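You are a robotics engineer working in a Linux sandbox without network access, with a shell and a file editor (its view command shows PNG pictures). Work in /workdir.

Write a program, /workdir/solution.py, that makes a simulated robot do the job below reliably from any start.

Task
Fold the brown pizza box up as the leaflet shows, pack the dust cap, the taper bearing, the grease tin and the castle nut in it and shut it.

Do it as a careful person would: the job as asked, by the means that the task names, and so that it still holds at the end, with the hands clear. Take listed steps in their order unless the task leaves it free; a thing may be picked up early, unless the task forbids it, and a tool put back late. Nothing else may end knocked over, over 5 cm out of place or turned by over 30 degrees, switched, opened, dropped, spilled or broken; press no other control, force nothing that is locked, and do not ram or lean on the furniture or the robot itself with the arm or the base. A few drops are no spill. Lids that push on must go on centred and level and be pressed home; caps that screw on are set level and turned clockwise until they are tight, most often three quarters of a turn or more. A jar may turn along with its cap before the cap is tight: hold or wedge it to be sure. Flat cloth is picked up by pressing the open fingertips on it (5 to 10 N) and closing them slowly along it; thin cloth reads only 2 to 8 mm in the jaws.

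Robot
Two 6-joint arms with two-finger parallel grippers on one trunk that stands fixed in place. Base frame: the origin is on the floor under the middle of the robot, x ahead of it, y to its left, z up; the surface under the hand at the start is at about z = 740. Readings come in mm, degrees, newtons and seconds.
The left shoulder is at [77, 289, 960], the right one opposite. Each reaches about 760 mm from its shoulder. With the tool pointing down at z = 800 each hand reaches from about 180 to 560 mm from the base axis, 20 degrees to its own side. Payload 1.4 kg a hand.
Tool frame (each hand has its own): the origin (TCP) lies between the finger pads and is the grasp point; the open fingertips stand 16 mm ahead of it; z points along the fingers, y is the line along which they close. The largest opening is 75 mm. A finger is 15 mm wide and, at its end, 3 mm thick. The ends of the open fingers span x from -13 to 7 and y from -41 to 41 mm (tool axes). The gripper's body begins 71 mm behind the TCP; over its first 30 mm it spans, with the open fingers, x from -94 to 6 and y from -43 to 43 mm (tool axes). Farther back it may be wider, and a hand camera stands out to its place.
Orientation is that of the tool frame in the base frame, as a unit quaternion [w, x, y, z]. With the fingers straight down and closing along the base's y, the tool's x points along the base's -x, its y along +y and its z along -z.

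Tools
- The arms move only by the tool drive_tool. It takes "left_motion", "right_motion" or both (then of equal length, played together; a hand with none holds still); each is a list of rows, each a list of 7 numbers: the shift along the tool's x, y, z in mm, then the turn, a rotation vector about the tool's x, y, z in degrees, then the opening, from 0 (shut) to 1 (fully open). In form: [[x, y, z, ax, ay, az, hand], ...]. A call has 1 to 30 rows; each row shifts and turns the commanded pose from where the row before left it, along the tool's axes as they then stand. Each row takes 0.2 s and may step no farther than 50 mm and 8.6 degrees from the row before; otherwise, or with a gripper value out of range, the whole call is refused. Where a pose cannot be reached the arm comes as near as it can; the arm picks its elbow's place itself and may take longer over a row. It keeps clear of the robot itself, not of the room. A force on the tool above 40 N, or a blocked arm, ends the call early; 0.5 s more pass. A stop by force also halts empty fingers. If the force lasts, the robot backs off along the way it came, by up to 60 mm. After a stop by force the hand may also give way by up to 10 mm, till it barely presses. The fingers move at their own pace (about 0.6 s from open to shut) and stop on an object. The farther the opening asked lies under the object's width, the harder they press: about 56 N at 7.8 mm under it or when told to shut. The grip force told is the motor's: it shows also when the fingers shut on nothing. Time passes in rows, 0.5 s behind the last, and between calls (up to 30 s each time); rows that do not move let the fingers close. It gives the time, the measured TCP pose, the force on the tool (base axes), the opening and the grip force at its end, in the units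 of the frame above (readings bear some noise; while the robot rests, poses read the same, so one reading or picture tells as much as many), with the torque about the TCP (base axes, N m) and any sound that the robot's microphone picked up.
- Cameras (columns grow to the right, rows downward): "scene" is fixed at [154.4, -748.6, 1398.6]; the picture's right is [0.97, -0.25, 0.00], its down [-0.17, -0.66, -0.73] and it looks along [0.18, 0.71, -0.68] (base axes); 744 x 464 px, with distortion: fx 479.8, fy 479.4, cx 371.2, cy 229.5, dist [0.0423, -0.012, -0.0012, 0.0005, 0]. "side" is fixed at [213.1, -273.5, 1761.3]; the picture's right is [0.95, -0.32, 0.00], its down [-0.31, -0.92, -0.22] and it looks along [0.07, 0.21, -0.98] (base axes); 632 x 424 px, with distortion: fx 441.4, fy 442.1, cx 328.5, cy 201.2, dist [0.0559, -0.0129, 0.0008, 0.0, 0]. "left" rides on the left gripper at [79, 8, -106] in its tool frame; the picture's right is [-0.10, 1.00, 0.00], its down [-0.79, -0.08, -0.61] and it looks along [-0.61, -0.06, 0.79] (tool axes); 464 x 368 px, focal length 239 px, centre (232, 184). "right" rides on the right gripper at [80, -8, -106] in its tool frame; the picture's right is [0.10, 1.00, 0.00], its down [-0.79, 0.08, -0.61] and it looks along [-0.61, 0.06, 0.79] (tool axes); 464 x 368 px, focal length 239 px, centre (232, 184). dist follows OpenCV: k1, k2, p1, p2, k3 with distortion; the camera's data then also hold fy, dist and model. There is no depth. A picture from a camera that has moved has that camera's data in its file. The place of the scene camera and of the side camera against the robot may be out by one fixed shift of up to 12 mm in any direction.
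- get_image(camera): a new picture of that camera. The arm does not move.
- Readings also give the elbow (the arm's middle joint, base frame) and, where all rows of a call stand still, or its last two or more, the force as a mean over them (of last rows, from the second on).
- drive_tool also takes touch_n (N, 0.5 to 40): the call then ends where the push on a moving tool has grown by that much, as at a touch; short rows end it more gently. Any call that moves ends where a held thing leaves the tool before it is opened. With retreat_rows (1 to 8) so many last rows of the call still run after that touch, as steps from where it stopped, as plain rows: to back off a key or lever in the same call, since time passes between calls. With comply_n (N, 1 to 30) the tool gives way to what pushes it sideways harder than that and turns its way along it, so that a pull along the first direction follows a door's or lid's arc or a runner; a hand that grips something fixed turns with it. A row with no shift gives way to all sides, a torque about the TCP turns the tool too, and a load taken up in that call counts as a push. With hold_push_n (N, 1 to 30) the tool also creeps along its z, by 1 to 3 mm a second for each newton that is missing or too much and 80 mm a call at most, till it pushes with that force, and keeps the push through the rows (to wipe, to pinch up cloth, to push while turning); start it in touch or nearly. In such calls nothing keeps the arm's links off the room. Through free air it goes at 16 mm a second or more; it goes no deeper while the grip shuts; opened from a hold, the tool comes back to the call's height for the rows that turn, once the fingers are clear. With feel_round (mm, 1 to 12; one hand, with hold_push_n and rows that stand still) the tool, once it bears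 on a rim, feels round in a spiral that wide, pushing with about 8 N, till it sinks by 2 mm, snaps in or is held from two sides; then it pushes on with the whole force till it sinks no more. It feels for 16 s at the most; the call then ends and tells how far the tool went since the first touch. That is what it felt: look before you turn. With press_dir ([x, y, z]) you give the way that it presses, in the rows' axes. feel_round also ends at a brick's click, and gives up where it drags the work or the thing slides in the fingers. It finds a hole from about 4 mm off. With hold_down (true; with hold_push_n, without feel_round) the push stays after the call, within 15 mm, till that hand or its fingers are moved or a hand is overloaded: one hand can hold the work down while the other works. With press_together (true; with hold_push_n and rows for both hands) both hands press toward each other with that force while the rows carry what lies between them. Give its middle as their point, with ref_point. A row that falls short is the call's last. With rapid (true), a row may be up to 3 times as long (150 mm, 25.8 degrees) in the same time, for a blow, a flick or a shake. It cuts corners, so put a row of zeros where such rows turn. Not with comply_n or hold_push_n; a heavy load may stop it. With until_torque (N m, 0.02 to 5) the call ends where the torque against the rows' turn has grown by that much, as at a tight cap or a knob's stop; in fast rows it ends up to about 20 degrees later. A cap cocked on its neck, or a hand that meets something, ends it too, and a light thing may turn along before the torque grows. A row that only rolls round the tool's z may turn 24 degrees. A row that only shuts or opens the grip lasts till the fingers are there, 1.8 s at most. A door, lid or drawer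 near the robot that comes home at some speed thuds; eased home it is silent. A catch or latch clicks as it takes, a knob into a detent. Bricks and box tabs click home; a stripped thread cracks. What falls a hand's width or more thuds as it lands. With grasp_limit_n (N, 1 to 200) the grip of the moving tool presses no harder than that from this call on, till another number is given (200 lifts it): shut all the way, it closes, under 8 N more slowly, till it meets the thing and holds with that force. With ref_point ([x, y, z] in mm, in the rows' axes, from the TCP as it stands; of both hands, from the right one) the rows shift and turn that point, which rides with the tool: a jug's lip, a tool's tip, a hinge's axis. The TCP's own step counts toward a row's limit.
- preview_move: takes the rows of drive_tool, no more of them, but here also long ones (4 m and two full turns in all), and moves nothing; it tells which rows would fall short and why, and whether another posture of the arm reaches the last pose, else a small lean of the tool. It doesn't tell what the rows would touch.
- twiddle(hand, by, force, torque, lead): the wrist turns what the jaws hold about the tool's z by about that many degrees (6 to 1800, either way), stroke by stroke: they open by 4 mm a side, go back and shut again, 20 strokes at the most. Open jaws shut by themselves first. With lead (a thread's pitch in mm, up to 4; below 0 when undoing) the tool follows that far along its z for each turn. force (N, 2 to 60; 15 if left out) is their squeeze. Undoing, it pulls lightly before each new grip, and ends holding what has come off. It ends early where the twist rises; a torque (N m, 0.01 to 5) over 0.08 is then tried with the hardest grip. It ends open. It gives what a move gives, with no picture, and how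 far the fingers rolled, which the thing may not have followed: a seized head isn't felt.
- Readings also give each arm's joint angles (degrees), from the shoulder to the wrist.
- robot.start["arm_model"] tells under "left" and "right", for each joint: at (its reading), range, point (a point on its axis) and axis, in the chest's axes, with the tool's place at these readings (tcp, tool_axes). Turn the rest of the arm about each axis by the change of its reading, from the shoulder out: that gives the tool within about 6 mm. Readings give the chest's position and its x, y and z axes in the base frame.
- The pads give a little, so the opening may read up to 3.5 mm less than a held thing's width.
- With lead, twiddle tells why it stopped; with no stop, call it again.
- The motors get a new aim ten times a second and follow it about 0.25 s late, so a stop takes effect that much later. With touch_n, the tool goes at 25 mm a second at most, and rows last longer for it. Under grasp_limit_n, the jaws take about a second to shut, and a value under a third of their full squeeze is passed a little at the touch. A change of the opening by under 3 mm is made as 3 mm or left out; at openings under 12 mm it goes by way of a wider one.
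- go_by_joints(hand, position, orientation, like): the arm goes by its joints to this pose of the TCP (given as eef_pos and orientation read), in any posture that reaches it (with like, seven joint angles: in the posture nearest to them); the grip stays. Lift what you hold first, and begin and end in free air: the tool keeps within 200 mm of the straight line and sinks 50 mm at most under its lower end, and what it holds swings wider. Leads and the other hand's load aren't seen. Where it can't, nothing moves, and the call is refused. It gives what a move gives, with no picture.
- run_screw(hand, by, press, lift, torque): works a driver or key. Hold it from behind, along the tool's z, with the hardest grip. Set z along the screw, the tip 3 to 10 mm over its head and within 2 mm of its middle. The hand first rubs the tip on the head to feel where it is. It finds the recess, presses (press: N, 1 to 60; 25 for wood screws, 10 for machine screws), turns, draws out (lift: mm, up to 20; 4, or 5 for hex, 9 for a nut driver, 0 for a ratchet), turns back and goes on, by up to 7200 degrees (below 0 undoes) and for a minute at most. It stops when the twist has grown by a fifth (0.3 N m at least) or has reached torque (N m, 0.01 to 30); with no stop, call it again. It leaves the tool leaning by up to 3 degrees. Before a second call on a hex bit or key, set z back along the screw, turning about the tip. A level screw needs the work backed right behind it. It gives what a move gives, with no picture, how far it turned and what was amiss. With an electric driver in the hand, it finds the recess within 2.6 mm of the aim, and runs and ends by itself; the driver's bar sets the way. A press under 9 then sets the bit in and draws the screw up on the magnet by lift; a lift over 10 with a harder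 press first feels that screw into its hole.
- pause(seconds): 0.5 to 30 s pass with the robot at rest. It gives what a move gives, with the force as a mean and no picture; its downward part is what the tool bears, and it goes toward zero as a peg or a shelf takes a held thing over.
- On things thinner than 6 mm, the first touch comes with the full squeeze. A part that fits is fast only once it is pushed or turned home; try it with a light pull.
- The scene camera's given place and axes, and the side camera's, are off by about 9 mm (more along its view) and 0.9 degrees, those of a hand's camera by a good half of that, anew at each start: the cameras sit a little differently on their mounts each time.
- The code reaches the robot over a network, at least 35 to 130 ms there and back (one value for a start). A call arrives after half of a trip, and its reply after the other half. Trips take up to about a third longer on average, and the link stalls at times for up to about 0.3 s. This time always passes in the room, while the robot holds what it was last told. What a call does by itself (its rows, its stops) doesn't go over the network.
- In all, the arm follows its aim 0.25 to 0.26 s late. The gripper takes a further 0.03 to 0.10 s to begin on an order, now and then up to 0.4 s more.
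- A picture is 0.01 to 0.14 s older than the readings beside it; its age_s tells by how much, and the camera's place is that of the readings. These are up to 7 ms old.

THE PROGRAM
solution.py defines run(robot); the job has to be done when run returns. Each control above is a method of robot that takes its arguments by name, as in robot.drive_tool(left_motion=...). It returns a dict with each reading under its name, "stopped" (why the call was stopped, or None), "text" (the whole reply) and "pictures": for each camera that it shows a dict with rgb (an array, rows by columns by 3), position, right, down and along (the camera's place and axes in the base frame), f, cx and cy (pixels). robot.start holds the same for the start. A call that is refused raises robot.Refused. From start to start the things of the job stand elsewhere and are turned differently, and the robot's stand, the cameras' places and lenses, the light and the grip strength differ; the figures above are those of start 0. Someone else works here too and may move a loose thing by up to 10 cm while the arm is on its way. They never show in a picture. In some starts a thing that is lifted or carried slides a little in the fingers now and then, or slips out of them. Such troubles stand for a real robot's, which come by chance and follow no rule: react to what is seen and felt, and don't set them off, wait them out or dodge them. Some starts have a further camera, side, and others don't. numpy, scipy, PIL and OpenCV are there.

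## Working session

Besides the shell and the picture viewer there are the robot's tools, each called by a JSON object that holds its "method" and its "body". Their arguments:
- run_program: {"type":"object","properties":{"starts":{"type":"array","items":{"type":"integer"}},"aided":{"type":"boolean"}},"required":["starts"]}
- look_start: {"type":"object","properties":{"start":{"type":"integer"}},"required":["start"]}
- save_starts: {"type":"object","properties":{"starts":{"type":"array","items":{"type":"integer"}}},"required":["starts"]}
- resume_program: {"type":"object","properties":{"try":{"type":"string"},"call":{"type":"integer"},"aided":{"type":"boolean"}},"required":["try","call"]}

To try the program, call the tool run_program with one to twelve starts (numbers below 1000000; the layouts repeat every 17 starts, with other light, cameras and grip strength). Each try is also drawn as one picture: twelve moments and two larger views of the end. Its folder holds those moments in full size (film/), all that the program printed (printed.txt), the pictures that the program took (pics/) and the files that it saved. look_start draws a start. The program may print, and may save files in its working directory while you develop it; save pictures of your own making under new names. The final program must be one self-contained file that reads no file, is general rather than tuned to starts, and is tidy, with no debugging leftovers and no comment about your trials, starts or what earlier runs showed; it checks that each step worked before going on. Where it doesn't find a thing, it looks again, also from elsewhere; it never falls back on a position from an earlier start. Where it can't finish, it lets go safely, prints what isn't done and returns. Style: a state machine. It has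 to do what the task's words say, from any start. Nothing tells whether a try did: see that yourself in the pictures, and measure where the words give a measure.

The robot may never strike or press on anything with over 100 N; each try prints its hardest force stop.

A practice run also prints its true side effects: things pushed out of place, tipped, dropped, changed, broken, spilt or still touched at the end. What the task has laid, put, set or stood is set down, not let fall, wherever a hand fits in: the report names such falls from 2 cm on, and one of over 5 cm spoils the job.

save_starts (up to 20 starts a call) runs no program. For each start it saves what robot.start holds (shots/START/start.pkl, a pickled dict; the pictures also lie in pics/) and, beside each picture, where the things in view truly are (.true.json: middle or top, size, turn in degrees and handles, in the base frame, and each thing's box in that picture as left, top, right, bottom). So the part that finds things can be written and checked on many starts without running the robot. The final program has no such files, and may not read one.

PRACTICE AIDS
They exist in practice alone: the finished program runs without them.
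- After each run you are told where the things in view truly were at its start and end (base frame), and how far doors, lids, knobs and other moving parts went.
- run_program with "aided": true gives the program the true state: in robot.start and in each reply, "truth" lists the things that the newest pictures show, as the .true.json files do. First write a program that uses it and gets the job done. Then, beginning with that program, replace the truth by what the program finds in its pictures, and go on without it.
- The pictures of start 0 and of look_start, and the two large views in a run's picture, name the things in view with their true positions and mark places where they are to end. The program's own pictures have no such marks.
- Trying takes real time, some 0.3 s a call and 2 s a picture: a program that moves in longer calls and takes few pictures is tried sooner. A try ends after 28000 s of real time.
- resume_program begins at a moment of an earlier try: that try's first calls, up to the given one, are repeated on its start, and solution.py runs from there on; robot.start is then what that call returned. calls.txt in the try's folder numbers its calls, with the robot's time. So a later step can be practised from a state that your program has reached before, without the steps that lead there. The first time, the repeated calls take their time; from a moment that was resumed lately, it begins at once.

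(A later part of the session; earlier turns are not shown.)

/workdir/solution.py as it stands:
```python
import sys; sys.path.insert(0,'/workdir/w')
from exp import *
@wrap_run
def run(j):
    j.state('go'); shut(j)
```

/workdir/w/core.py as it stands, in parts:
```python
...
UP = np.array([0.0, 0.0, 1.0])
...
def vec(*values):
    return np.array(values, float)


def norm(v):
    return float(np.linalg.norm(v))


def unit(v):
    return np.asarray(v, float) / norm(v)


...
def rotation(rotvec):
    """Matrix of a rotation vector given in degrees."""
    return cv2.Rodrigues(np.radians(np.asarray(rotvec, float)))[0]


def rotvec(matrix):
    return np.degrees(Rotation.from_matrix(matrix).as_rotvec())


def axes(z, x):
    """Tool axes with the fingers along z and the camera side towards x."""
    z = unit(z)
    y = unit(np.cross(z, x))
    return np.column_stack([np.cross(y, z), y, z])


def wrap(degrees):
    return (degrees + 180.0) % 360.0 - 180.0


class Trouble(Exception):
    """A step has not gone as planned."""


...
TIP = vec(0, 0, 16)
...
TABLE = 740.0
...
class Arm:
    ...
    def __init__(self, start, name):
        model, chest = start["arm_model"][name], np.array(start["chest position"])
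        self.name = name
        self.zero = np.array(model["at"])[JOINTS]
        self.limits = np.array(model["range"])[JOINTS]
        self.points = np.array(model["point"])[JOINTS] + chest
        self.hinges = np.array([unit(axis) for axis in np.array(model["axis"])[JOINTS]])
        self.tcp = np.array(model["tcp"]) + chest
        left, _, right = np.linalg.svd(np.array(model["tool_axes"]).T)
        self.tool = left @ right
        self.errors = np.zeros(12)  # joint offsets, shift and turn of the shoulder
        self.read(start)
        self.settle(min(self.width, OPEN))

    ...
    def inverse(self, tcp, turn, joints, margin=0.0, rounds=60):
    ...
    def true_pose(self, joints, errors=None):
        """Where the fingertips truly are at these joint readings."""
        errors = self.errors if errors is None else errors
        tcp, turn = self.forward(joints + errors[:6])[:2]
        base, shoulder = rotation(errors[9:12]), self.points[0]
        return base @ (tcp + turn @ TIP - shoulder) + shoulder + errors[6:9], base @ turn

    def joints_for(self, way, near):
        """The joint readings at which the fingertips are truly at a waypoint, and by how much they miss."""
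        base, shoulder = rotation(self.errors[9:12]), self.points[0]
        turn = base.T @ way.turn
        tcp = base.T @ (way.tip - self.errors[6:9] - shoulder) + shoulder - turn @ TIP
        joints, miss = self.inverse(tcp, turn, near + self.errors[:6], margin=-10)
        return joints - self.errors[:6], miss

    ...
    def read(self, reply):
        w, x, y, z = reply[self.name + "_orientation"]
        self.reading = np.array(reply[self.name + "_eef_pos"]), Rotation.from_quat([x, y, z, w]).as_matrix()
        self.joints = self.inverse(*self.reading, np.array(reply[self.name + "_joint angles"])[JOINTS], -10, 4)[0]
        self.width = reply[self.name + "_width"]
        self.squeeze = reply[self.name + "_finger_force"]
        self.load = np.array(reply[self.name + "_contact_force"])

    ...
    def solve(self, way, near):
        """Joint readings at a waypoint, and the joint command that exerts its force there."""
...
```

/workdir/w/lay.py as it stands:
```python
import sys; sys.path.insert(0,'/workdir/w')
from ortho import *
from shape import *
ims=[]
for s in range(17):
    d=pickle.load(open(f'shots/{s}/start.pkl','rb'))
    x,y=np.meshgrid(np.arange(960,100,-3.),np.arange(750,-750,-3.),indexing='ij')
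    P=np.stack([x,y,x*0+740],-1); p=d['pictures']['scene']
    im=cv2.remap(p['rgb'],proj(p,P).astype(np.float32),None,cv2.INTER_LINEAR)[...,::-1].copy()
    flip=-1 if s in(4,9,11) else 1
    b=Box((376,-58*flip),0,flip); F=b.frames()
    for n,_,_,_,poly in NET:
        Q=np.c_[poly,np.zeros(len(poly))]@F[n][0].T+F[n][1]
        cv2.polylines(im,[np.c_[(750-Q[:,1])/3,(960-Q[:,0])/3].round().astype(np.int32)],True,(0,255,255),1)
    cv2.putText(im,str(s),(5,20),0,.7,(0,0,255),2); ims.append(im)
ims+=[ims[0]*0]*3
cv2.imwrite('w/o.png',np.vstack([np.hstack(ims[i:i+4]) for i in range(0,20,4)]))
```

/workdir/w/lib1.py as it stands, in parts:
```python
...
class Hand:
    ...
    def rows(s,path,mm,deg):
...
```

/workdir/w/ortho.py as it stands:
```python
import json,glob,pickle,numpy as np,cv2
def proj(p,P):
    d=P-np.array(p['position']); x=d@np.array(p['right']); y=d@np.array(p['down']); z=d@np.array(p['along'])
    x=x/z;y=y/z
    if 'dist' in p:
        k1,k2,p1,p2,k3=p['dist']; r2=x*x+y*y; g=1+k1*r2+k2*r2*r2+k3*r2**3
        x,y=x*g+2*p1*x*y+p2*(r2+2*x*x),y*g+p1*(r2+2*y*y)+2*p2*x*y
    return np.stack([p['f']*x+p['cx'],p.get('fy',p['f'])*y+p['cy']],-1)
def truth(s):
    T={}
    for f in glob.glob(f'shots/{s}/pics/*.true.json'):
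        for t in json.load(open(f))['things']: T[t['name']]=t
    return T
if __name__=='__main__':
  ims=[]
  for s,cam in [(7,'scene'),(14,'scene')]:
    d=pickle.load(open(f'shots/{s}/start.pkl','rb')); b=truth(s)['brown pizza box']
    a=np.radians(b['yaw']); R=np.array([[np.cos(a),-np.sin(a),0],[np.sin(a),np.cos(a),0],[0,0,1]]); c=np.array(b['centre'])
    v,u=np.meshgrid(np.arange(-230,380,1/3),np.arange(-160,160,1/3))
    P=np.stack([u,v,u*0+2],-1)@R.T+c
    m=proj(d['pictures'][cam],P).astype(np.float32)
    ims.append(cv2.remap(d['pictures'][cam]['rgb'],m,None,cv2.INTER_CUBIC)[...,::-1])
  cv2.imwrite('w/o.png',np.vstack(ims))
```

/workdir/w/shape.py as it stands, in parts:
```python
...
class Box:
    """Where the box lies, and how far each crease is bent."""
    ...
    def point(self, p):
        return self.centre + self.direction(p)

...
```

View /workdir/w/o.png

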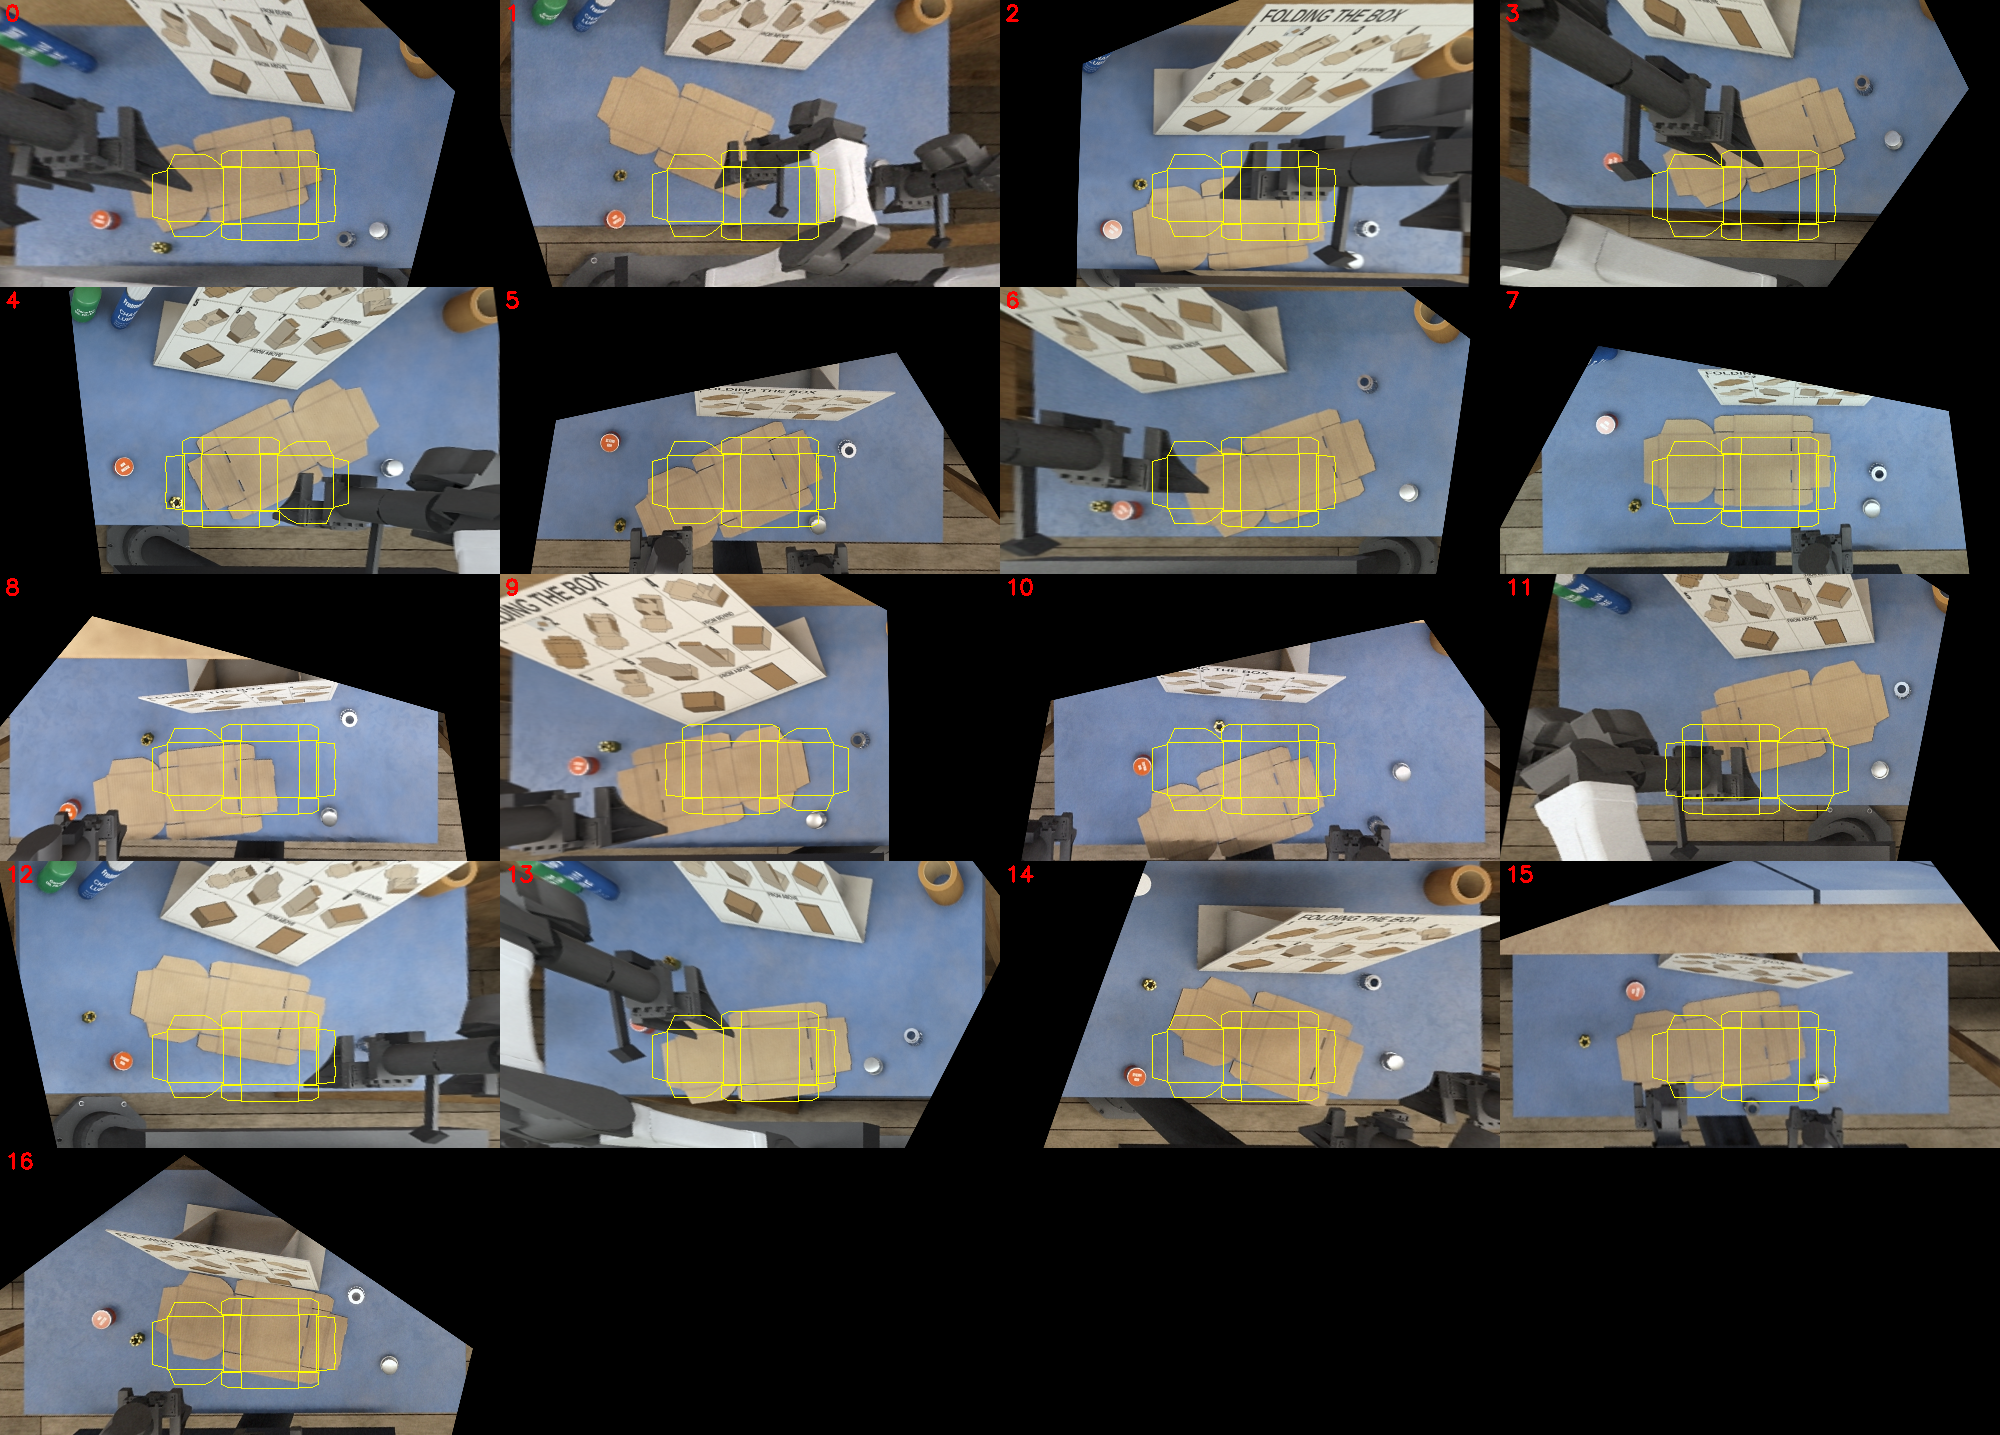

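```bash
cd /workdir
cat w/cal1.py w/cal5.py; cat runs/003_start7/solution.py; python3 -c "
import pickle,numpy as np
np.set_printoptions(precision=2,suppress=True,linewidth=200)
st,c=pickle.load(open('w/cal7.pkl','rb')); print({k:np.array(v) for k,v in c.items()}); print({k:v for k,v in st['pictures']['left'].items() if k!='rgb'}); print([k for k in st])"
```

```text
import sys; sys.path.insert(0,'/workdir/w')
import pickle,cv2,numpy as np
from kin import *
from scipy.optimize import least_squares
from scipy.ndimage import map_coordinates as mc
np.set_printoptions(precision=1,suppress=True,linewidth=200)
D=pickle.load(open('runs/003_start7/cal.pkl','rb'))
HALF=np.array([(0,-197.5),(30,-197.5),(32,-200.5),(60,-200.5),(62,-197.5),(76,-197.5),(79.5,-147),(80,-140),(84,-140),(86,-144),(122,-144),(132,-127),(132.5,-86),(135,-86),(135,86),(132.5,86),(132,127),(122,144),(86,144),(79.5,147),(95,155),(110,172),(122,196),(122,286),(79.5,301),(79.5,308),(74,308),(63,351),(0,351)],float)
def outline(H): return np.vstack([H,H[-2:0:-1]*[-1,1]])
def samples(H,step=4):
    O=outline(H);P=[];N=[];I=[]
    for i,(a,b) in enumerate(zip(O,np.roll(O,-1,0))):
        L=np.linalg.norm(b-a)
        if L<9: continue
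        t=(b-a)/L
        for s in np.arange(3,L-2.9,step): P.append([*(a+t*s),3]);N.append([t[1],-t[0],0]);I.append((i,s/L))
    return np.array(P),np.array(N),np.array(I)
def cam(p): return np.array(p['position']),np.array([p['right'],p['down'],p['along']]).T
def prj(p,c,R,P):
    d=(P-c)@R; return d[...,:2]/np.maximum(d[...,2:],1)*p['f']+[p['cx'],p['cy']]
def brown(rgb):
    x=rgb.astype(np.float32)+4; return cv2.GaussianBlur((x[...,0]-x[...,2])/(x[...,0]+x[...,2]),(0,0),0.7)
def match(p,B,c,R,P,N,w):
    a=prj(p,c,R,P); t=prj(p,c,R,P+np.cross([0,0,1],N))-a; t/=np.linalg.norm(t,axis=1)[:,None]
    n=np.c_[t[:,1],-t[:,0]]; n*=np.sign(((prj(p,c,R,P+N)-a)*n).sum(1))[:,None]
    s=np.arange(-w-3,w+3.01,0.25); X=a[:,None]+s[None,:,None]*n[:,None]
    v=mc(B,[X[...,1],X[...,0]],order=1,cval=np.nan)
    g=np.nan_to_num(v[:,8:-16]-v[:,16:-8],nan=-1); k=g.argmax(1); r=np.arange(len(P))
    ok=(v[r,k]>0.08)&(v[r,k+24]<-0.1)&(((P-c)@R)[:,2]>30)
    return ok,a+s[k+12][:,None]*n,n
def fit(p,c,R,P,N,ws=(30,20,10,5,3,3)):
    B=brown(p['rgb'])
    for w in ws:
        ok,m,n=match(p,B,c,R,P,N,w)
        if ok.sum()<30: return None
        f=lambda x: np.r_[((prj(p,c+x[:3],rv(x[3:]/200)@R,P[ok])-m[ok])*n[ok]).sum(1),x*0.03]
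        r=least_squares(f,np.zeros(6),loss='cauchy',f_scale=w/6); c=c+r.x[:3];R=rv(r.x[3:]/200)@R
    return c,R,ok,m,n,np.median(np.abs(r.fun))
if __name__=='__main__':
    P,N,I=samples(HALF); o=np.array([433.2,-52.7,740]); out=[];ims=[]
    for d in D['data']:
        p=d['pic'];c,R=cam(p); f=fit(p,c-o,R,P,N)
        if f is None: print('none');continue
        c2,R2,ok,m,n,e=f; tp,tR=d['read']; tip=tp+tR@[0,0,16]; tip2=c2+o+R2@R.T@(tip-c)
        print(d['h'],ok.sum(),round(e,2),'dcam',c2+o-c,'rot',np.degrees(rlog(R2@R.T)),'dtip',tip2-tip,d['q'])
        out.append((d,f))
        im=cv2.resize(p['rgb'][...,::-1],None,fx=2,fy=2,interpolation=cv2.INTER_CUBIC)
        for a in prj(p,c2,R2,P): cv2.circle(im,(int(a[0]*2+.5),int(a[1]*2+.5)),1,(0,0,255),-1)
        ims.append(im)
    pickle.dump(out,open('w/cal1.pkl','wb'))
    cv2.imwrite('w/o.png',np.vstack([np.hstack(ims[0:2]),np.hstack(ims[30:32])]))
from cal1 import *
V=pickle.load(open('w/cal3.pkl','rb')); o=np.array([433.2,-52.7,740]); out={}
for h in ('left','right'):
    ch=Chain(D['start'],h); W=[(d,r) for d,r in V if d['h']==h and r[2].sum()>125 and r[5]>0.02]
    m=np.mean([np.r_[d['read'][1].T@(cam(d['pic'])[0]-d['read'][0]),np.degrees(rlog(d['read'][1].T@cam(d['pic'])[1]))] for d,r in W],0)
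    def res(x,raw=False):
        E=[]
        for d,r in W:
            p,T=ch.fk(d['q']+x[:6]); B=rv(np.radians(x[9:12])); p=B@(p-ch.pt[0])+ch.pt[0]+x[6:9]; T=B@T
            c=p+T@(m[:3]+x[12:15]); R=T@rv(np.radians(x[15:18]))@rv(np.radians(m[3:]))
            tip=p+T@[0,0,16]; tip2=r[0]+o+r[1]@R.T@(tip-c); E.append(np.r_[tip2-tip,np.degrees(rlog(r[1]@R.T))*3])
        return np.array(E) if raw else np.r_[np.ravel(E),x*0.03]
    s=least_squares(res,np.zeros(18),loss='soft_l1'); print(s.x,np.sqrt((res(s.x,True)**2).mean(0))); out[h]=s.x
pickle.dump((D['start'],out),open('w/cal7.pkl','wb'))
import sys; sys.path.insert(0,'/workdir/w')
from lib0 import *
def run(robot):
    b=Bot(robot); rng=np.random.default_rng(1); data=[]; log=[]
    b.pic('scene'); box=b.truth['B']
    ch={h:Chain(robot.start,h) for h in ('left','right')}
    for h,sg in (('left',1),('right',-1)):
        o='right' if h=='left' else 'left'
        b.go(**{o:[([300,-sg*380,950],DOWN,1)]})
        k=0
        while k<24:
            p=np.array([rng.uniform(300,470),sg*rng.uniform(-120,230),rng.uniform(790,930)])
            R=rz(rng.uniform(-80,80)-sg*30)@ry(rng.uniform(-30,15))@rx(rng.uniform(-25,25))@DOWN
            q,e=ch[h].ik(p,R,b.q(h))
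            if e>1 or (q-ch[h].rng[:,0]).min()<8 or (ch[h].rng[:,1]-q).min()<8 or q[2]>160: continue
            if (p+R@[79,0,-106])[0]<220: continue
            k+=1
            b.go(**{h:[(p,R,[0,1,0.5][k%3])]}); e1=b.err(h)
            b.last=robot.pause(seconds=0.5)
            pic=b.pic(h); data.append(dict(h=h,q=b.q(h),read=b.read(h),cmd=b.cmd[h],pic=pic,width=b.last[h+'_width'],F=b.last[h+'_mean force']))
            print(h,k,e1,b.err(h),b.last[h+'_mean force'])
        b.go(**{h:[([300,sg*380,950],DOWN,1)]})
    pickle.dump(dict(box=box,data=data,start=robot.start),open('cal.pkl','wb'))
    # fingers seen by the other hand
    b.go(left=[([380,50,900],DOWN,0)],right=[([380,-110,930],rz(90)@ry(-10)@DOWN,1)])
    pics=[(b.read('left'),b.pic('right'))]
    b.go(left=[([380,50,900],DOWN,1)]); pics.append((b.read('left'),b.pic('right')))
    pickle.dump(pics,open('fing.pkl','wb'))
    print('end')
{'left': array([  0.07,   0.97,  -0.28,  -2.83,   1.63,  -2.23, -14.  ,  -3.66,   0.54,   0.16,  -1.04,  -0.07,   4.12,   1.1 , -10.91,   0.27,  -0.02,  -0.62]), 'right': array([  0.19,   1.03,   0.18,  -6.8 ,   0.38,  -1.71, -25.62,   1.04,   3.18,  -0.03,  -1.1 ,   0.18,  -4.58,  -2.05,  -2.04,  -0.27,   0.11,  -0.22])}
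{'position': array([ 184.4,   79.7, 1117.2]), 'right': array([ 0.1 ,  0.99, -0.  ]), 'down': array([ 0.79, -0.08,  0.61]), 'along': array([ 0.61, -0.07, -0.79]), 'f': 238.9, 'cx': 232.0, 'cy': 184.0, 'age_s': 0.137}
['stopped', 'text', 'time', 'left_eef_pos', 'left_orientation', 'left_contact_force', 'left_moment', 'left_width', 'left_finger_force', 'left_joint angles', 'left_elbow', 'right_eef_pos', 'right_orientation', 'right_contact_force', 'right_moment', 'right_width', 'right_finger_force', 'right_joint angles', 'right_elbow', 'chest position', 'chest axes', 'truth', 'pictures', 'arm_model']
```

```bash
cd /workdir; mkdir -p old; cp w/core.py w/job.py w/shape.py w/exp.py w/dev.py w/dry.py old/; cat > /tmp/st.py <<'EOF'
import sys; sys.path.insert(0,'/workdir/w')
from ortho import *
from shape import *
for s in range(17):
    d=pickle.load(open(f'shots/{s}/start.pkl','rb')); T=truth(s); b=T['brown pizza box']; out=[]
    for cam,p in d['pictures'].items():
        x=cv2.GaussianBlur(p['rgb'].astype(np.float32)+4,(0,0),1); B=(x[...,0]-x[...,2])/(x[...,0]+x[...,2])
        box=Box(b['centre'],b['yaw']); P=np.array([box.point((u,v,3)) for u in range(-50,51,10) for v in range(-100,280,10)])
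        q=proj(p,P).round().astype(int); ok=(q[:,0]>0)&(q[:,1]>0)&(q[:,0]<B.shape[1])&(q[:,1]<B.shape[0])
        v=B[q[ok,1],q[ok,0]]; v=v[v>0.07]; t=B[B<-0.12]
        out.append(f"{cam[:2]} {np.median(v) if len(v)>20 else 0:.2f}/{np.median(t):.2f}")
    print(s,round(b['centre'][2],1),np.round(d['chest position']),*out,[round(d[h+'_eef_pos'][2]) for h in('left','right')])
EOF
python3 /tmp/st.py
```

```text
0 741.0 [  0.   0. 960.] sc 0.19/-0.19 ri 0.20/-0.18 le 0.22/-0.15 si 0.22/-0.16 [953, 998]
1 741.0 [  0.  -0. 960.] sc 0.21/-0.15 ri 0.18/-0.17 le 0.22/-0.15 si 0.21/-0.15 [952, 998]
2 741.0 [  0.   0. 960.] sc 0.18/-0.18 ri 0.23/-0.14 le 0.20/-0.17 si 0.23/-0.14 [952, 952]
3 741.0 [  0.  -0. 960.] sc 0.20/-0.17 ri 0.22/-0.15 le 0.20/-0.17 si 0.20/-0.17 [951, 952]
4 741.0 [ -0.   0. 960.] sc 0.16/-0.21 ri 0.19/-0.17 le 0.21/-0.16 si 0.19/-0.17 [953, 1002]
5 741.0 [  0.   0. 960.] sc 0.20/-0.15 ri 0.17/-0.20 le 0.16/-0.22 si 0.21/-0.16 [952, 952]
6 741.0 [  0.  -0. 960.] sc 0.20/-0.17 ri 0.21/-0.16 le 0.00/-0.15 si 0.19/-0.18 [952, 997]
7 741.0 [  0.  -0. 960.] sc 0.15/-0.21 ri 0.20/-0.17 le 0.16/-0.21 si 0.18/-0.20 [1011, 953]
8 741.0 [ -0.   0. 960.] sc 0.18/-0.17 ri 0.17/-0.20 le 0.17/-0.20 si 0.16/-0.21 [952, 952]
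9 741.0 [ -0.  -0. 960.] sc 0.21/-0.15 ri 0.21/-0.16 le 0.21/-0.17 si 0.19/-0.15 [953, 953]
10 741.0 [ -0.   0. 960.] sc 0.17/-0.17 ri 0.17/-0.18 le 0.00/-0.20 si 0.13/-0.22 [951, 952]
11 741.0 [ -0.  -0. 960.] sc 0.22/-0.15 ri 0.21/-0.15 le 0.22/-0.14 si 0.20/-0.15 [953, 1007]
12 741.0 [ -0.   0. 960.] sc 0.16/-0.19 ri 0.20/-0.15 le 0.17/-0.18 si 0.17/-0.17 [1019, 1021]
13 741.0 [  0.   0. 960.] sc 0.17/-0.19 ri 0.15/-0.21 le 0.00/-0.16 si 0.21/-0.16 [951, 1021]
14 741.0 [  0.   0. 960.] sc 0.23/-0.13 ri 0.23/-0.14 le 0.24/-0.14 si 0.23/-0.17 [983, 952]
15 741.0 [ -0.   0. 960.] sc 0.18/-0.17 ri 0.18/-0.19 le 0.19/-0.19 si 0.19/-0.18 [952, 952]
16 741.0 [  0.   0. 960.] sc 0.21/-0.13 ri 0.23/-0.14 le 0.23/-0.15 si 0.23/-0.15 [952, 1002]
```

```bash
cd /workdir; cat > w/shape.py <<'EOF'
from core import *

# ----------------------------------------------------------------- the box
# Box frame: u runs across, away from the robot; v towards the lid; w up from the table.

CARD = 3.0


def halves(*points):
    """An outline that is the same on both sides of the middle line."""
    return [*points, *[(-u, v) for u, v in points[::-1]]]


def net():
    """The panels of the blank: name, parent, a point on the crease, the way the panel points from it, its outline."""
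    inner = halves((81, -146.5), (78, -195), (62, -195), (60, -198), (32, -198), (30, -195))
    panels = [("base", None, (0, 0), (0, 0), halves((84, -89), (84, 89))),
              ("front", "base", (0, -89), (0, -1), halves((85.5, -89), (85.5, -140))),
              ("top", "front", (0, -140), (0, -1), halves((81, -140), (81, -146.5))),
              ("inner", "top", (0, -146.5), (0, -1), inner),
              ("back", "base", (0, 89), (0, 1), halves((84, 89), (84, 140))),
              ("lid", "back", (0, 140), (0, 1), halves((79.5, 140), (79.5, 308))),
              ("flap", "lid", (0, 308), (0, 1), halves((75, 308), (63, 352)))]
    ear = [(87, 86), (133, 86), (133, 125), (123, 145), (87, 145)]
    wing = [(79.5, 143), (88, 146), (96.2, 153.5), (110.8, 171.7), (122.6, 194.5), (122.6, 286), (79.5, 302.7)]
    for s, side in ((-1, "near"), (1, "far")):
        panels.append((side, "base", (84 * s, 0), (s, 0), [(84 * s, -86), (135 * s, -86), (135 * s, 86), (84 * s, 86)]))
        for end, name in ((-1, "front"), (1, "back")):
            panels.append((f"{side} {name} ear", side, (0, 86 * end), (0, end), [(s * u, end * v) for u, v in ear]))
        panels.append((f"{side} wing", "lid", (79.5 * s, 0), (s, 0), [(s * u, v) for u, v in wing]))
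    return panels


def net_map():
    """The number of the panel at each half millimetre of the flat blank, or -1."""
    chart = np.full((1200, 600), -1, np.int16)
    for number, panel in enumerate(NET):
        cv2.fillPoly(chart, [np.round(2 * (np.array(panel[4]) + MAP_CORNER)).astype(np.int32)], number)
    return chart


def net_rims():
    """Points all round each panel: the panel's number, the point, the way along the rim and the way out."""
    rims = []
    for number, panel in enumerate(NET):
        outline = np.c_[panel[4], np.zeros(len(panel[4]))]
        sense = np.sign(np.cross(outline, np.roll(outline, -1, 0))[:, 2].sum())
        for a, b in zip(outline, np.roll(outline, -1, 0)):
            along = unit(b - a)
            rims += [(number, a + far * along, along, sense * np.cross(along, UP))
                     for far in np.arange(4, norm(b - a) - 3.9, 4.0)]
    return [np.array(column) for column in zip(*rims)]


NET = net()
PANELS = [panel[0] for panel in NET]
MAP_CORNER = vec(150, 220)
NET_MAP = net_map()
RIM_PANEL, RIM_POINT, RIM_ALONG, RIM_OUT = net_rims()


class Box:
    """Where the box lies, and how far each crease is bent. With flip -1 the lid points to the robot's right."""

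    def __init__(self, x, y, yaw, flip, angles=()):
        self.centre, self.yaw, self.flip = vec(x, y, TABLE), yaw, flip
        self.angles = {**dict.fromkeys(PANELS[1:], 0.0), **dict(angles)}

    def changed(self, changes):
        """A copy with amounts added to any of x, y, yaw and the creases' angles."""
        more = lambda name: changes.get(name, 0.0)
        return Box(self.centre[0] + more("x"), self.centre[1] + more("y"), self.yaw + more("yaw"), self.flip,
                   {name: angle + more(name) for name, angle in self.angles.items()})

    def basis(self):
        return rotation(UP * self.yaw) * vec(1, self.flip, 1)

    def direction(self, d):
        return self.basis() @ np.array(d, float)

    def point(self, p):
        return self.centre + self.direction(p)

    def local(self, points):
        return (points - self.centre) @ self.basis()

    def frames(self):
        """For each panel the matrix and the shift that carry the flat blank's middle plane into the room."""
        turns, shifts = [self.basis()], [self.centre + UP * CARD / 2]
        for name, parent, crease, outward, _ in NET[1:]:
            turn, shift, crease = turns[PANELS.index(parent)], shifts[PANELS.index(parent)], vec(*crease, 0)
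            fold = rotation(vec(outward[1], -outward[0], 0) * self.angles[name])
            turns.append(turn @ fold)
            shifts.append(shift + turn @ (crease - fold @ crease))
        return np.array(turns), np.array(shifts)

    def place(self, panels, points):
        """Where points of the flat blank are in the room."""
        turns, shifts = self.frames()
        return np.einsum("nij,nj->ni", turns[panels], points) + shifts[panels]

    def hit(self, eye, rays):
        """After how many of their lengths rays from the eye first meet the card."""
        first = np.full(len(rays), np.inf)
        for number, (turn, shift) in enumerate(zip(*self.frames())):
            start, heading = (eye - shift) @ turn, rays @ turn
            for face in (-CARD / 2, 0, CARD / 2):
                far = (face - start[2]) / np.where(np.abs(heading[:, 2]) < 1e-6, 1e-6, heading[:, 2])
                cell = np.round(2 * (start[:2] + far[:, None] * heading[:, :2] + MAP_CORNER))
                u, v = np.clip(cell, 0, (599, 1199)).astype(int).T
                first = np.where((NET_MAP[v, u] == number) & (far > 0), np.minimum(first, far), first)
        return first

    def rims(self, eye):
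        """The rims as seen from the eye: their outermost points on the flat blank and in the room, and the way
        that leads outward across the line of sight."""
        turns, shifts = (part[RIM_PANEL] for part in self.frames())
        carry = lambda vectors: np.einsum("nij,nj->ni", turns, vectors)
        middle = carry(RIM_POINT) + shifts
        across = np.cross(middle - eye, carry(RIM_ALONG))
        across *= (np.sign((across * carry(RIM_OUT)).sum(1)) / (np.linalg.norm(across, axis=1) + 1e-9))[:, None]
        face = np.sign((across * turns[:, :, 2]).sum(1))[:, None] * CARD / 2
        return RIM_POINT + face * UP, middle + face * turns[:, :, 2], across

    def outline(self, eye, clear=5.0):
        """The rims that stand against the background, with so many mm clear of card beside them."""
        flat, points, across = self.rims(eye)
        keep = np.ones(len(points), bool)
        for gap in (0.7, clear / 2, clear):
            keep[keep] = np.isinf(self.hit(eye, (points + gap * across - eye)[keep]))
        return RIM_PANEL[keep], flat[keep], points[keep], across[keep]
EOF
cat > w/sight.py <<'EOF'
from shape import *

# ------------------------------------------------------------------- sight

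OWN_GRIPPER = np.array([(150, 135), (315, 135), (330, 190), (425, 270), (425, 368), (40, 368), (40, 270), (135, 190)])
TABLE_TONE, CARD_TONE = 0.27, 0.68  # on a scale from 0, the table's blue, to 1, the card's brown


def descend(misses, spreads, scale, start=None, rounds=2):
    """The changes, of the given prior spreads, that make the misses small; a miss far beyond scale counts little.
    Also gives the information matrix and the misses that remain."""
    x = np.zeros(len(spreads)) if start is None else start
    for _ in range(rounds):
        left = misses(x)
        slope = np.array([(misses(x + 0.01 * step) - left) / 0.01 for step in np.eye(len(x))]).T
        for _ in range(8):
            weighted = slope.T / (1 + (left / scale) ** 2)
            information = weighted @ slope + np.diag(spreads ** -2.0)
            step = -np.linalg.solve(information, weighted @ left + x / spreads ** 2)
            x, left = x + step, left + slope @ step
    return x, information, left


class Picture:
    """A picture, with the place and the axes of the camera that took it."""

    def __init__(self, shot, pose=None):
        self.eye, self.turn = pose or camera_pose(shot)
        self.focal, self.middle = vec(shot["f"], shot.get("fy", shot["f"])), vec(shot["cx"], shot["cy"])
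        self.distortion = shot.get("dist", (0.0,) * 5)
        logs = np.log(cv2.GaussianBlur(shot["rgb"].astype(np.float32), (0, 0), 0.7) + 8)
        self.light, warmth = logs.mean(2), logs[..., 0] - logs[..., 2]
        bluish = warmth[(warmth < -0.13) & (self.light > 4.2)]
        self.tone = (warmth - (float(np.median(bluish)) if len(bluish) > 3000 else -0.33)) / 0.72
        self.green = logs[..., 1] - self.light
        self.open = np.ones(warmth.shape, np.float32)
        if pose:
            cv2.fillPoly(self.open, [OWN_GRIPPER], 0)

    def project(self, points, nudge=np.zeros(6)):
        """Pixels of points, as if the camera were shifted and turned by nudge along its own axes."""
        seen = ((points - self.eye) @ self.turn - nudge[:3]) @ rotation(nudge[3:])
        depth = np.maximum(seen[..., 2], 0.4 * np.abs(seen[..., :2]).max(-1) + 1e-6)
        x, y = seen[..., 0] / depth, seen[..., 1] / depth
        k1, k2, p1, p2, k3 = self.distortion
        square = np.minimum(x * x + y * y, 1.5)
        gain = 1 + square * (k1 + square * (k2 + square * k3))
        bent = (x * gain + 2 * p1 * x * y + p2 * (square + 2 * x * x), y * gain + 2 * p2 * x * y + p1 * (square + 2 * y * y))
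        return np.stack(bent, -1) * self.focal + self.middle

    def nudge(self, nudge):
        self.eye, self.turn = self.eye + self.turn @ nudge[:3], self.turn @ rotation(nudge[3:])

    def sample(self, layer, pixels):
        """A layer's values at a table of pixels; NaN outside the picture and on the camera's own gripper."""
        pixels = pixels.astype(np.float32)
        values, shown = (cv2.remap(image, pixels, None, cv2.INTER_LINEAR) for image in (layer, self.open))
        return np.where(shown > 0.99, values, np.nan)

    def match(self, box, window):
        """Look across the box's outline, window pixels each way, for the step from card to table.
        Gives the rims where there is one, its pixels and normals, and how many rims lie in the picture."""
        panels, flat, points, across = box.outline(self.eye, max(5.0, window / 2))
        pixels = self.project(points)
        normals = self.project(points + across) - pixels
        along = self.project(points + np.cross(across, points - self.eye) / 200) - pixels
        along /= np.linalg.norm(along, axis=1, keepdims=True) + 1e-9
        normals -= along * (normals * along).sum(1, keepdims=True)
        normals /= np.linalg.norm(normals, axis=1, keepdims=True) + 1e-9
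        offsets = np.arange(-window - 3, window + 3.1, 0.25)
        tones = self.sample(self.tone, pixels[:, None] + offsets[:, None] * normals[:, None])
        steps = np.where((tones[:, :-24] > CARD_TONE) & (tones[:, 24:] < TABLE_TONE), tones[:, 8:-16] - tones[:, 16:-8], 0)
        steps = np.nan_to_num(steps) * np.exp(-(offsets[12:-12] / window) ** 2 / 3)
        found, shown = steps.max(1) > 0.12, np.isfinite(tones[:, len(offsets) // 2])
        marks = pixels + offsets[steps.argmax(1) + 12, None] * normals
        return (panels[found], flat[found], marks[found], normals[found]), int(shown.sum())


def search(box, picture, reach, turn, blur):
    """Try the box at all places within reach, turned by up to turn degrees either way. Gives the best, and the
    share of its outline that then has card blur mm inside it and table blur mm outside."""
    _, _, points, across = box.outline(picture.eye, 2 * blur)
    pairs = np.array([points - blur * across, points + blur * across])[:, ::1 + len(points) // 110] - box.centre
    steps = np.arange(-(reach // blur), reach // blur + 0.5) * blur
    shifts = np.stack(np.meshgrid(steps, steps, 0.0), -1).reshape(-1, 1, 3)
    kind = (picture.tone > CARD_TONE).astype(np.float32) - (picture.tone < TABLE_TONE)
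    best = -1.0, {}
    for yaw in np.linspace(-turn, turn, 1 + 2 * int(np.ceil(4 * turn / blur))):
        inside, outside = (np.nan_to_num(picture.sample(kind, picture.project(box.centre + shifts + side)))
                           for side in pairs @ rotation(UP * yaw).T)
        scores = ((inside > 0.5) & (outside < -0.5)).mean(1) - 0.5 * (inside < -0.5).mean(1)
        x, y, _ = shifts[scores.argmax(), 0]
        best = max(best, (scores.max(), {"x": x, "y": y, "yaw": yaw}), key=lambda found: found[0])
    return box.changed(best[1]), best[0]


def fit(box, pictures, spreads, wobble, windows):
    """Lay the box's outline on the pictures by changing what spreads names, and each camera's pose by about
    wobble (mm, degrees). Gives the box, the cameras' nudges, the information matrix and the share that fits."""
    names, count = list(spreads), len(spreads)
    priors = np.r_[list(spreads.values()), np.tile(np.repeat(wobble, 3), len(pictures))]
    x, eyes = np.zeros(len(priors)), [(picture.eye, picture.turn) for picture in pictures]
    changed = lambda x: box.changed(dict(zip(names, x)))

    def misses(x):
        return np.concatenate([
            ((picture.project(changed(x).place(panels, flat), nudge) - marks) * normals).sum(1)
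            for picture, nudge, ((panels, flat, marks, normals), _) in zip(pictures, x[count:].reshape(-1, 6), matches)])

    for window in windows:
        matches = []
        for picture, nudge, eye in zip(pictures, x[count:].reshape(-1, 6), eyes):
            picture.nudge(nudge)
            matches.append(picture.match(changed(x), window))
            picture.eye, picture.turn = eye
        x, information, left = descend(misses, priors, max(0.6, window / 6), x, rounds=1)
    share = (np.abs(left) < 1.2).sum() / max(1, sum(shown for _, shown in matches))
    return changed(x), x[count:].reshape(-1, 6), information, share, int((np.abs(left) < 1.2).sum())
EOF
python3 - <<'EOF'
s=open('/workdir/w/core.py').read()
s=s.replace('''class Trouble(Exception):''','''def camera_pose(shot):
    return np.array(shot["position"], float), axes(shot["along"], shot["right"])


class Trouble(Exception):''')
s=s.replace('''        self.errors = np.zeros(12)  # joint offsets, shift and turn of the shoulder
        self.read(start)
''','''        self.errors = np.zeros(18)  # joint offsets, shift and turn of the shoulder, shift and turn of the camera
        self.read(start)
        (tcp, turn), (eye, facing) = self.reading, camera_pose(start["pictures"][name])
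        self.mount = (eye - tcp) @ turn - TIP, turn.T @ facing
''')
s=s.replace('''    def joints_for(self, way, near):''','''    def camera(self, joints, errors=None):
        """Where the hand's camera truly is at these joint readings."""
        errors = self.errors if errors is None else errors
        tip, turn = self.true_pose(joints, errors)
        return tip + turn @ (self.mount[0] + errors[12:15]), turn @ rotation(errors[15:18]) @ self.mount[1]

    def joints_for(self, way, near):''')
open('/workdir/w/core.py','w').write(s)
EOF
cat > /tmp/t1.py <<'EOF'
import sys,time; sys.path.insert(0,'/workdir/w')
from ortho import truth
from sight import *
import pickle
for s in range(17):
    d=pickle.load(open(f'/workdir/shots/{s}/start.pkl','rb')); b=truth(s)['brown pizza box']; out=[]; t=time.time()
    for cam,p in d['pictures'].items():
        P=Picture(p,camera_pose(p) if cam in('left','right') else None)
        f,sc=max((search(Box(410,0,0,fl),P,220,60,20) for fl in (1,-1)),key=lambda r:r[1])
        yaw=wrap(f.yaw+(180 if f.flip<0 else 0)-b['yaw'])
        out.append(f"{cam[:2]} {sc:.2f} ({f.centre[0]-b['centre'][0]:.0f},{f.centre[1]-b['centre'][1]:.0f},{yaw:.0f})")
    print(s,*sorted(out),f'{time.time()-t:.1f}s')
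EOF
cd /workdir; python3 /tmp/t1.py
```

```text
0 le 0.60 (21,-9,2) ri 0.39 (21,31,-3) sc 0.84 (1,11,2) si 0.60 (1,-9,2) 1.9s
1 le 0.30 (1,-26,-3) ri 0.36 (-19,14,-3) sc 0.80 (21,-6,-3) si 0.98 (1,-6,-3) 2.0s
2 le 0.34 (-19,8,-2) ri 0.24 (1,168,178) sc 0.59 (1,-12,-2) si 0.64 (-19,168,-177) 2.1s
3 le 0.32 (60,17,9) ri 0.29 (-340,-123,-21) sc 0.76 (20,-3,-1) si 0.79 (0,17,-1) 2.0s
4 le 0.49 (-6,-13,4) ri 0.52 (-46,-33,4) sc 0.87 (-6,-13,-1) si 0.74 (14,-13,-1) 1.8s
5 le 0.17 (-44,125,-179) ri 0.33 (-4,-15,-4) sc 0.73 (-4,25,1) si 0.44 (16,-15,-4) 1.9s
6 le 0.23 (-226,45,-54) ri 0.37 (-6,-15,11) sc 0.90 (14,25,1) si 0.79 (14,5,1) 2.1s
7 le 0.61 (-23,13,0) ri 0.33 (-23,-27,0) sc 0.99 (-3,13,0) si 0.68 (17,-7,0) 2.0s
8 le 0.31 (-20,-14,-1) ri 0.26 (0,-14,-6) sc 0.69 (0,-14,-1) si 0.34 (20,6,-1) 2.3s
9 le 0.28 (-16,8,-1) ri 0.45 (24,-12,-6) sc 0.84 (-16,-12,-1) si 0.83 (4,-12,-1) 2.3s
10 le 0.14 (40,5,7) ri 0.27 (-40,-15,2) sc 0.62 (0,-15,2) si 0.61 (0,-35,-3) 2.3s
11 le 0.32 (42,-114,-173) ri 0.49 (-18,6,-3) sc 0.87 (2,-14,2) si 0.97 (2,6,2) 2.2s
12 le 0.39 (-21,-22,1) ri 0.30 (19,78,1) sc 0.96 (19,-22,1) si 0.96 (-1,-2,1) 2.3s
13 le 0.23 (-20,9,-2) ri 0.32 (-40,129,178) sc 0.59 (0,9,-2) si 0.48 (0,9,-2) 2.4s
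14 le 0.39 (-18,16,-1) ri 0.36 (22,-4,-1) sc 0.80 (2,-24,-1) si 0.69 (2,-4,-1) 2.4s
15 le 0.22 (-23,4,-13) ri 0.39 (-23,4,2) sc 0.82 (-23,4,2) si 0.74 (17,4,2) 2.2s
16 le 0.48 (6,12,1) ri 0.55 (-14,-8,-4) sc 0.75 (6,12,1) si 0.59 (6,-8,1) 2.3s
```

```bash
cd /workdir; cat >> w/sight.py <<'EOF'


class Calibration:
    """Finds the errors of both arms' readings from their cameras' views of the flat blank."""

    SPREADS = vec(1, 1.5, 1.5, 4, 3, 3, 14, 8, 6, 1, 1, 1, 6, 6, 6, 0.6, 0.6, 0.6)
    SCATTER = np.diag(np.repeat([0.4, 0.12], 3) ** 2)

    def __init__(self, arms):
        self.arms, self.views, self.places = arms, [], []

    def begin(self, box):
        """The blank lies somewhere new."""
        self.places.append(box)

    def forget(self):
        """Drop the views of the blank's last place."""
        self.places.pop()
        self.views = [view for view in self.views if view["place"] < len(self.places)]
        self.solve()

    def add(self, arm, picture):
        box = self.places[-1]
        for reach in (0, 72):
            found = search(box, picture, reach, 10, 12)[0] if reach else box
            _, nudges, information, share, count = fit(found, [picture], {}, (30, 5), (20, 12, 6, 3, 2))
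            if share > 0.55 and count > 60:
                picture.nudge(nudges[0])
                weight = np.linalg.cholesky(np.linalg.inv(4 * np.linalg.inv(information) + self.SCATTER)).T
                self.views.append(dict(arm=arm, joints=arm.joints, place=len(self.places) - 1, weight=weight,
                                       eye=found.local(picture.eye), turn=found.basis().T @ picture.turn))
                return self.solve()
        return None

    def solve(self):
        """Gives how badly each view fits, in units of its own scatter."""
        def unpack(x):
            moves = [dict(zip(("x", "y", "yaw"), move)) for move in x[36:].reshape(-1, 3)]
            return dict(zip(self.arms, x[:36].reshape(2, 18))), [box.changed(move) for box, move in zip(self.places, moves)]

        def misses(x):
            (errors, places), rows = unpack(x), [np.zeros(0)]
            for view in self.views:
                (eye, turn), box = view["arm"].camera(view["joints"], errors[view["arm"]]), places[view["place"]]
                shift, twist = (box.local(eye) - view["eye"]) @ view["turn"], view["turn"].T @ box.basis().T @ turn
                rows.append(view["weight"] @ np.r_[shift, np.degrees(cv2.Rodrigues(twist)[0][:, 0])])
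            return np.concatenate(rows)

        spreads = np.r_[self.SPREADS, self.SPREADS, np.tile((60, 60, 10), len(self.places))]
        x = np.r_[self.arms[0].errors, self.arms[1].errors, np.zeros(3 * len(self.places))]
        for scale in (40, 2.5):
            x, _, left = descend(misses, spreads, scale, x, rounds=1)
        errors, self.places = unpack(x)
        for arm in self.arms:
            arm.errors = errors[arm]
        return np.sqrt((left.reshape(-1, 6) ** 2).mean(1))
EOF
cat > /tmp/t2.py <<'EOF'
import sys,time; sys.path.insert(0,'/workdir/w')
from sight import *
import pickle
np.set_printoptions(precision=1,suppress=True,linewidth=200)
D=pickle.load(open('/workdir/runs/003_start7/cal.pkl','rb')); A={h:Arm(D['start'],h) for h in('left','right')}
C=Calibration(list(A.values())); C.begin(Box(430,-40,0,1)); t=time.time()
for k,d in enumerate(D['data']):
    a=A[d['h']]; a.joints=a.inverse(*d['read'],np.array(d['q']),-10,4)[0]
    r=C.add(a,Picture(d['pic'],a.camera(a.joints)))
    if k%4==0 or r is None: print(k,None if r is None else r[-1].round(1),C.places[0].centre,round(C.places[0].yaw,2),round(time.time()-t))
print(C.solve())
for a in A.values(): print(a.errors)
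st,cal=pickle.load(open('/workdir/w/cal7.pkl','rb')); T=Box(433.2,-52.7,0,1)
for h,a in A.items():
    E=[C.places[0].local(a.true_pose(v['joints'])[0])-T.local(a.true_pose(v['joints'],cal[h])[0]) for v in C.views if v['arm'] is a]; print(h,np.mean(E,0),np.std(E,0))
EOF
python3 /tmp/t2.py
```

```text
0 None [430. -40. 740.] 0 0
4 None [449.7 -49.3 740. ] 0.38 1
8 0.8 [448.5 -47.9 740. ] 0.21 1
11 None [448.3 -47.6 740. ] 0.2 2
12 0.3 [448.3 -47.5 740. ] 0.21 2
16 0.4 [448.2 -47.7 740. ] 0.21 3
20 0.4 [447.4 -47.1 740. ] 0.26 4
24 0.2 [449.6 -47.5 740. ] 0.15 5
28 0.4 [452.2 -49.7 740. ] 0.43 6
32 0.8 [451.8 -50.  740. ] 0.2 8
36 0.4 [452.6 -49.6 740. ] 0.31 9
40 0.9 [452.8 -49.5 740. ] 0.3 11
44 1.3 [452.6 -49.3 740. ] 0.26 13
[0.7 0.6 0.2 0.4 0.4 0.4 0.7 0.8 0.5 0.5 0.4 0.8 0.4 0.5 0.5 0.7 0.8 0.5 0.4 0.6 1.  0.8 0.2 1.  1.  0.6 0.5 0.4 1.2 0.9 0.3 0.5 0.9 0.5 0.6 0.3 0.6 1.1 0.4 0.7 0.8 1.3 0.3 0.6 0.5]
[  0.    0.9  -0.2  -2.8   1.7  -1.5   5.3  -2.1  -2.6   0.2  -1.   -0.    4.8   2.6 -11.3   0.2  -0.2   0. ]
[ 0.3  1.5 -0.1 -6.9  0.3 -1.9 -5.3  2.1  1.9 -0.  -1.3  0.3 -5.  -0.6 -3.4 -0.2  0.2 -0.1]
left [ 0.1 -0.9 -3.6] [0.4 0.3 0.1]
right [ 0.5 -0.3 -2.5] [0.1 0.2 0.4]
```

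```bash
cd /workdir; cat >> /tmp/t2.py <<'EOF'
V=pickle.load(open('/workdir/w/cal3.pkl','rb'))
for v in C.views[::4]:
    d,r=min(V,key=lambda x:np.abs(np.array(x[0]['q'])-v['joints']).sum()); print(v['eye'],v['eye']-r[0],v['arm'].camera(v['joints'])[0]-C.places[0].point(v['eye']))
for h,a in A.items():
    d=[d for d in D['data'] if d['h']==h][3]; c,R=camera_pose(d['pic']); p,T=d['read']; print(a.mount[0]+TIP,(c-p)@T,rotvec(a.mount[1]),rotvec(T.T@R))
EOF
python3 /tmp/t2.py | tail -14
```

```text
[ 29.6 138.9 248.2] [ 2.9 -0.3 -0.7] [-3.1 -1.9  1.4]
[-223.1  162.6  214.7] [ 0.1 -0.2 -0.1] [ 0.1 -0.6 -0.8]
[-210.1  157.9  206.3] [-0.  -0.1 -0.3] [ 0.2  0.2 -0.2]
[-155.7  226.   179.6] [ 0.2 -0.  -0.2] [-0.8  0.1 -0.4]
[-103.3  157.7  170.7] [ 1.1 -0.5  0.9] [-1.6  1.  -0.6]
[-61.2 235.7 249.2] [ 0.7  0.8 -0.5] [ 0.1 -0.6  0.8]
[-152.6  -43.   184.3] [-1.   0.6 -1.4] [-0.5  0.9  1.1]
[-68.5  71.5 253.7] [ 0.4 -0.9  0.6] [ 2.4  1.6 -0.4]
[-201.7  -27.9  183.8] [ 0.   1.9 -0.5] [-0.3 -0.9  0.7]
[ -42.3 -132.9  200.5] [-0.1  0.  -0. ] [ 0.7  0.  -0.7]
[-200.    89.6  199.3] [ 0.2  0.6 -0.1] [-0.4  0.8 -0.1]
[-146.3 -235.8  158. ] [-0.2  0.7 -0.2] [ 0.8 -1.   0.7]
[  78.8    7.1 -106.3] [  78.7    8.  -106.1] [-28.5 -31.4  91.6] [-28.6 -31.3  91.6]
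[  80.1   -8.4 -106.2] [  79.9   -7.6 -106.5] [-30.6 -27.7  81. ] [-30.5 -27.6  81. ]
```

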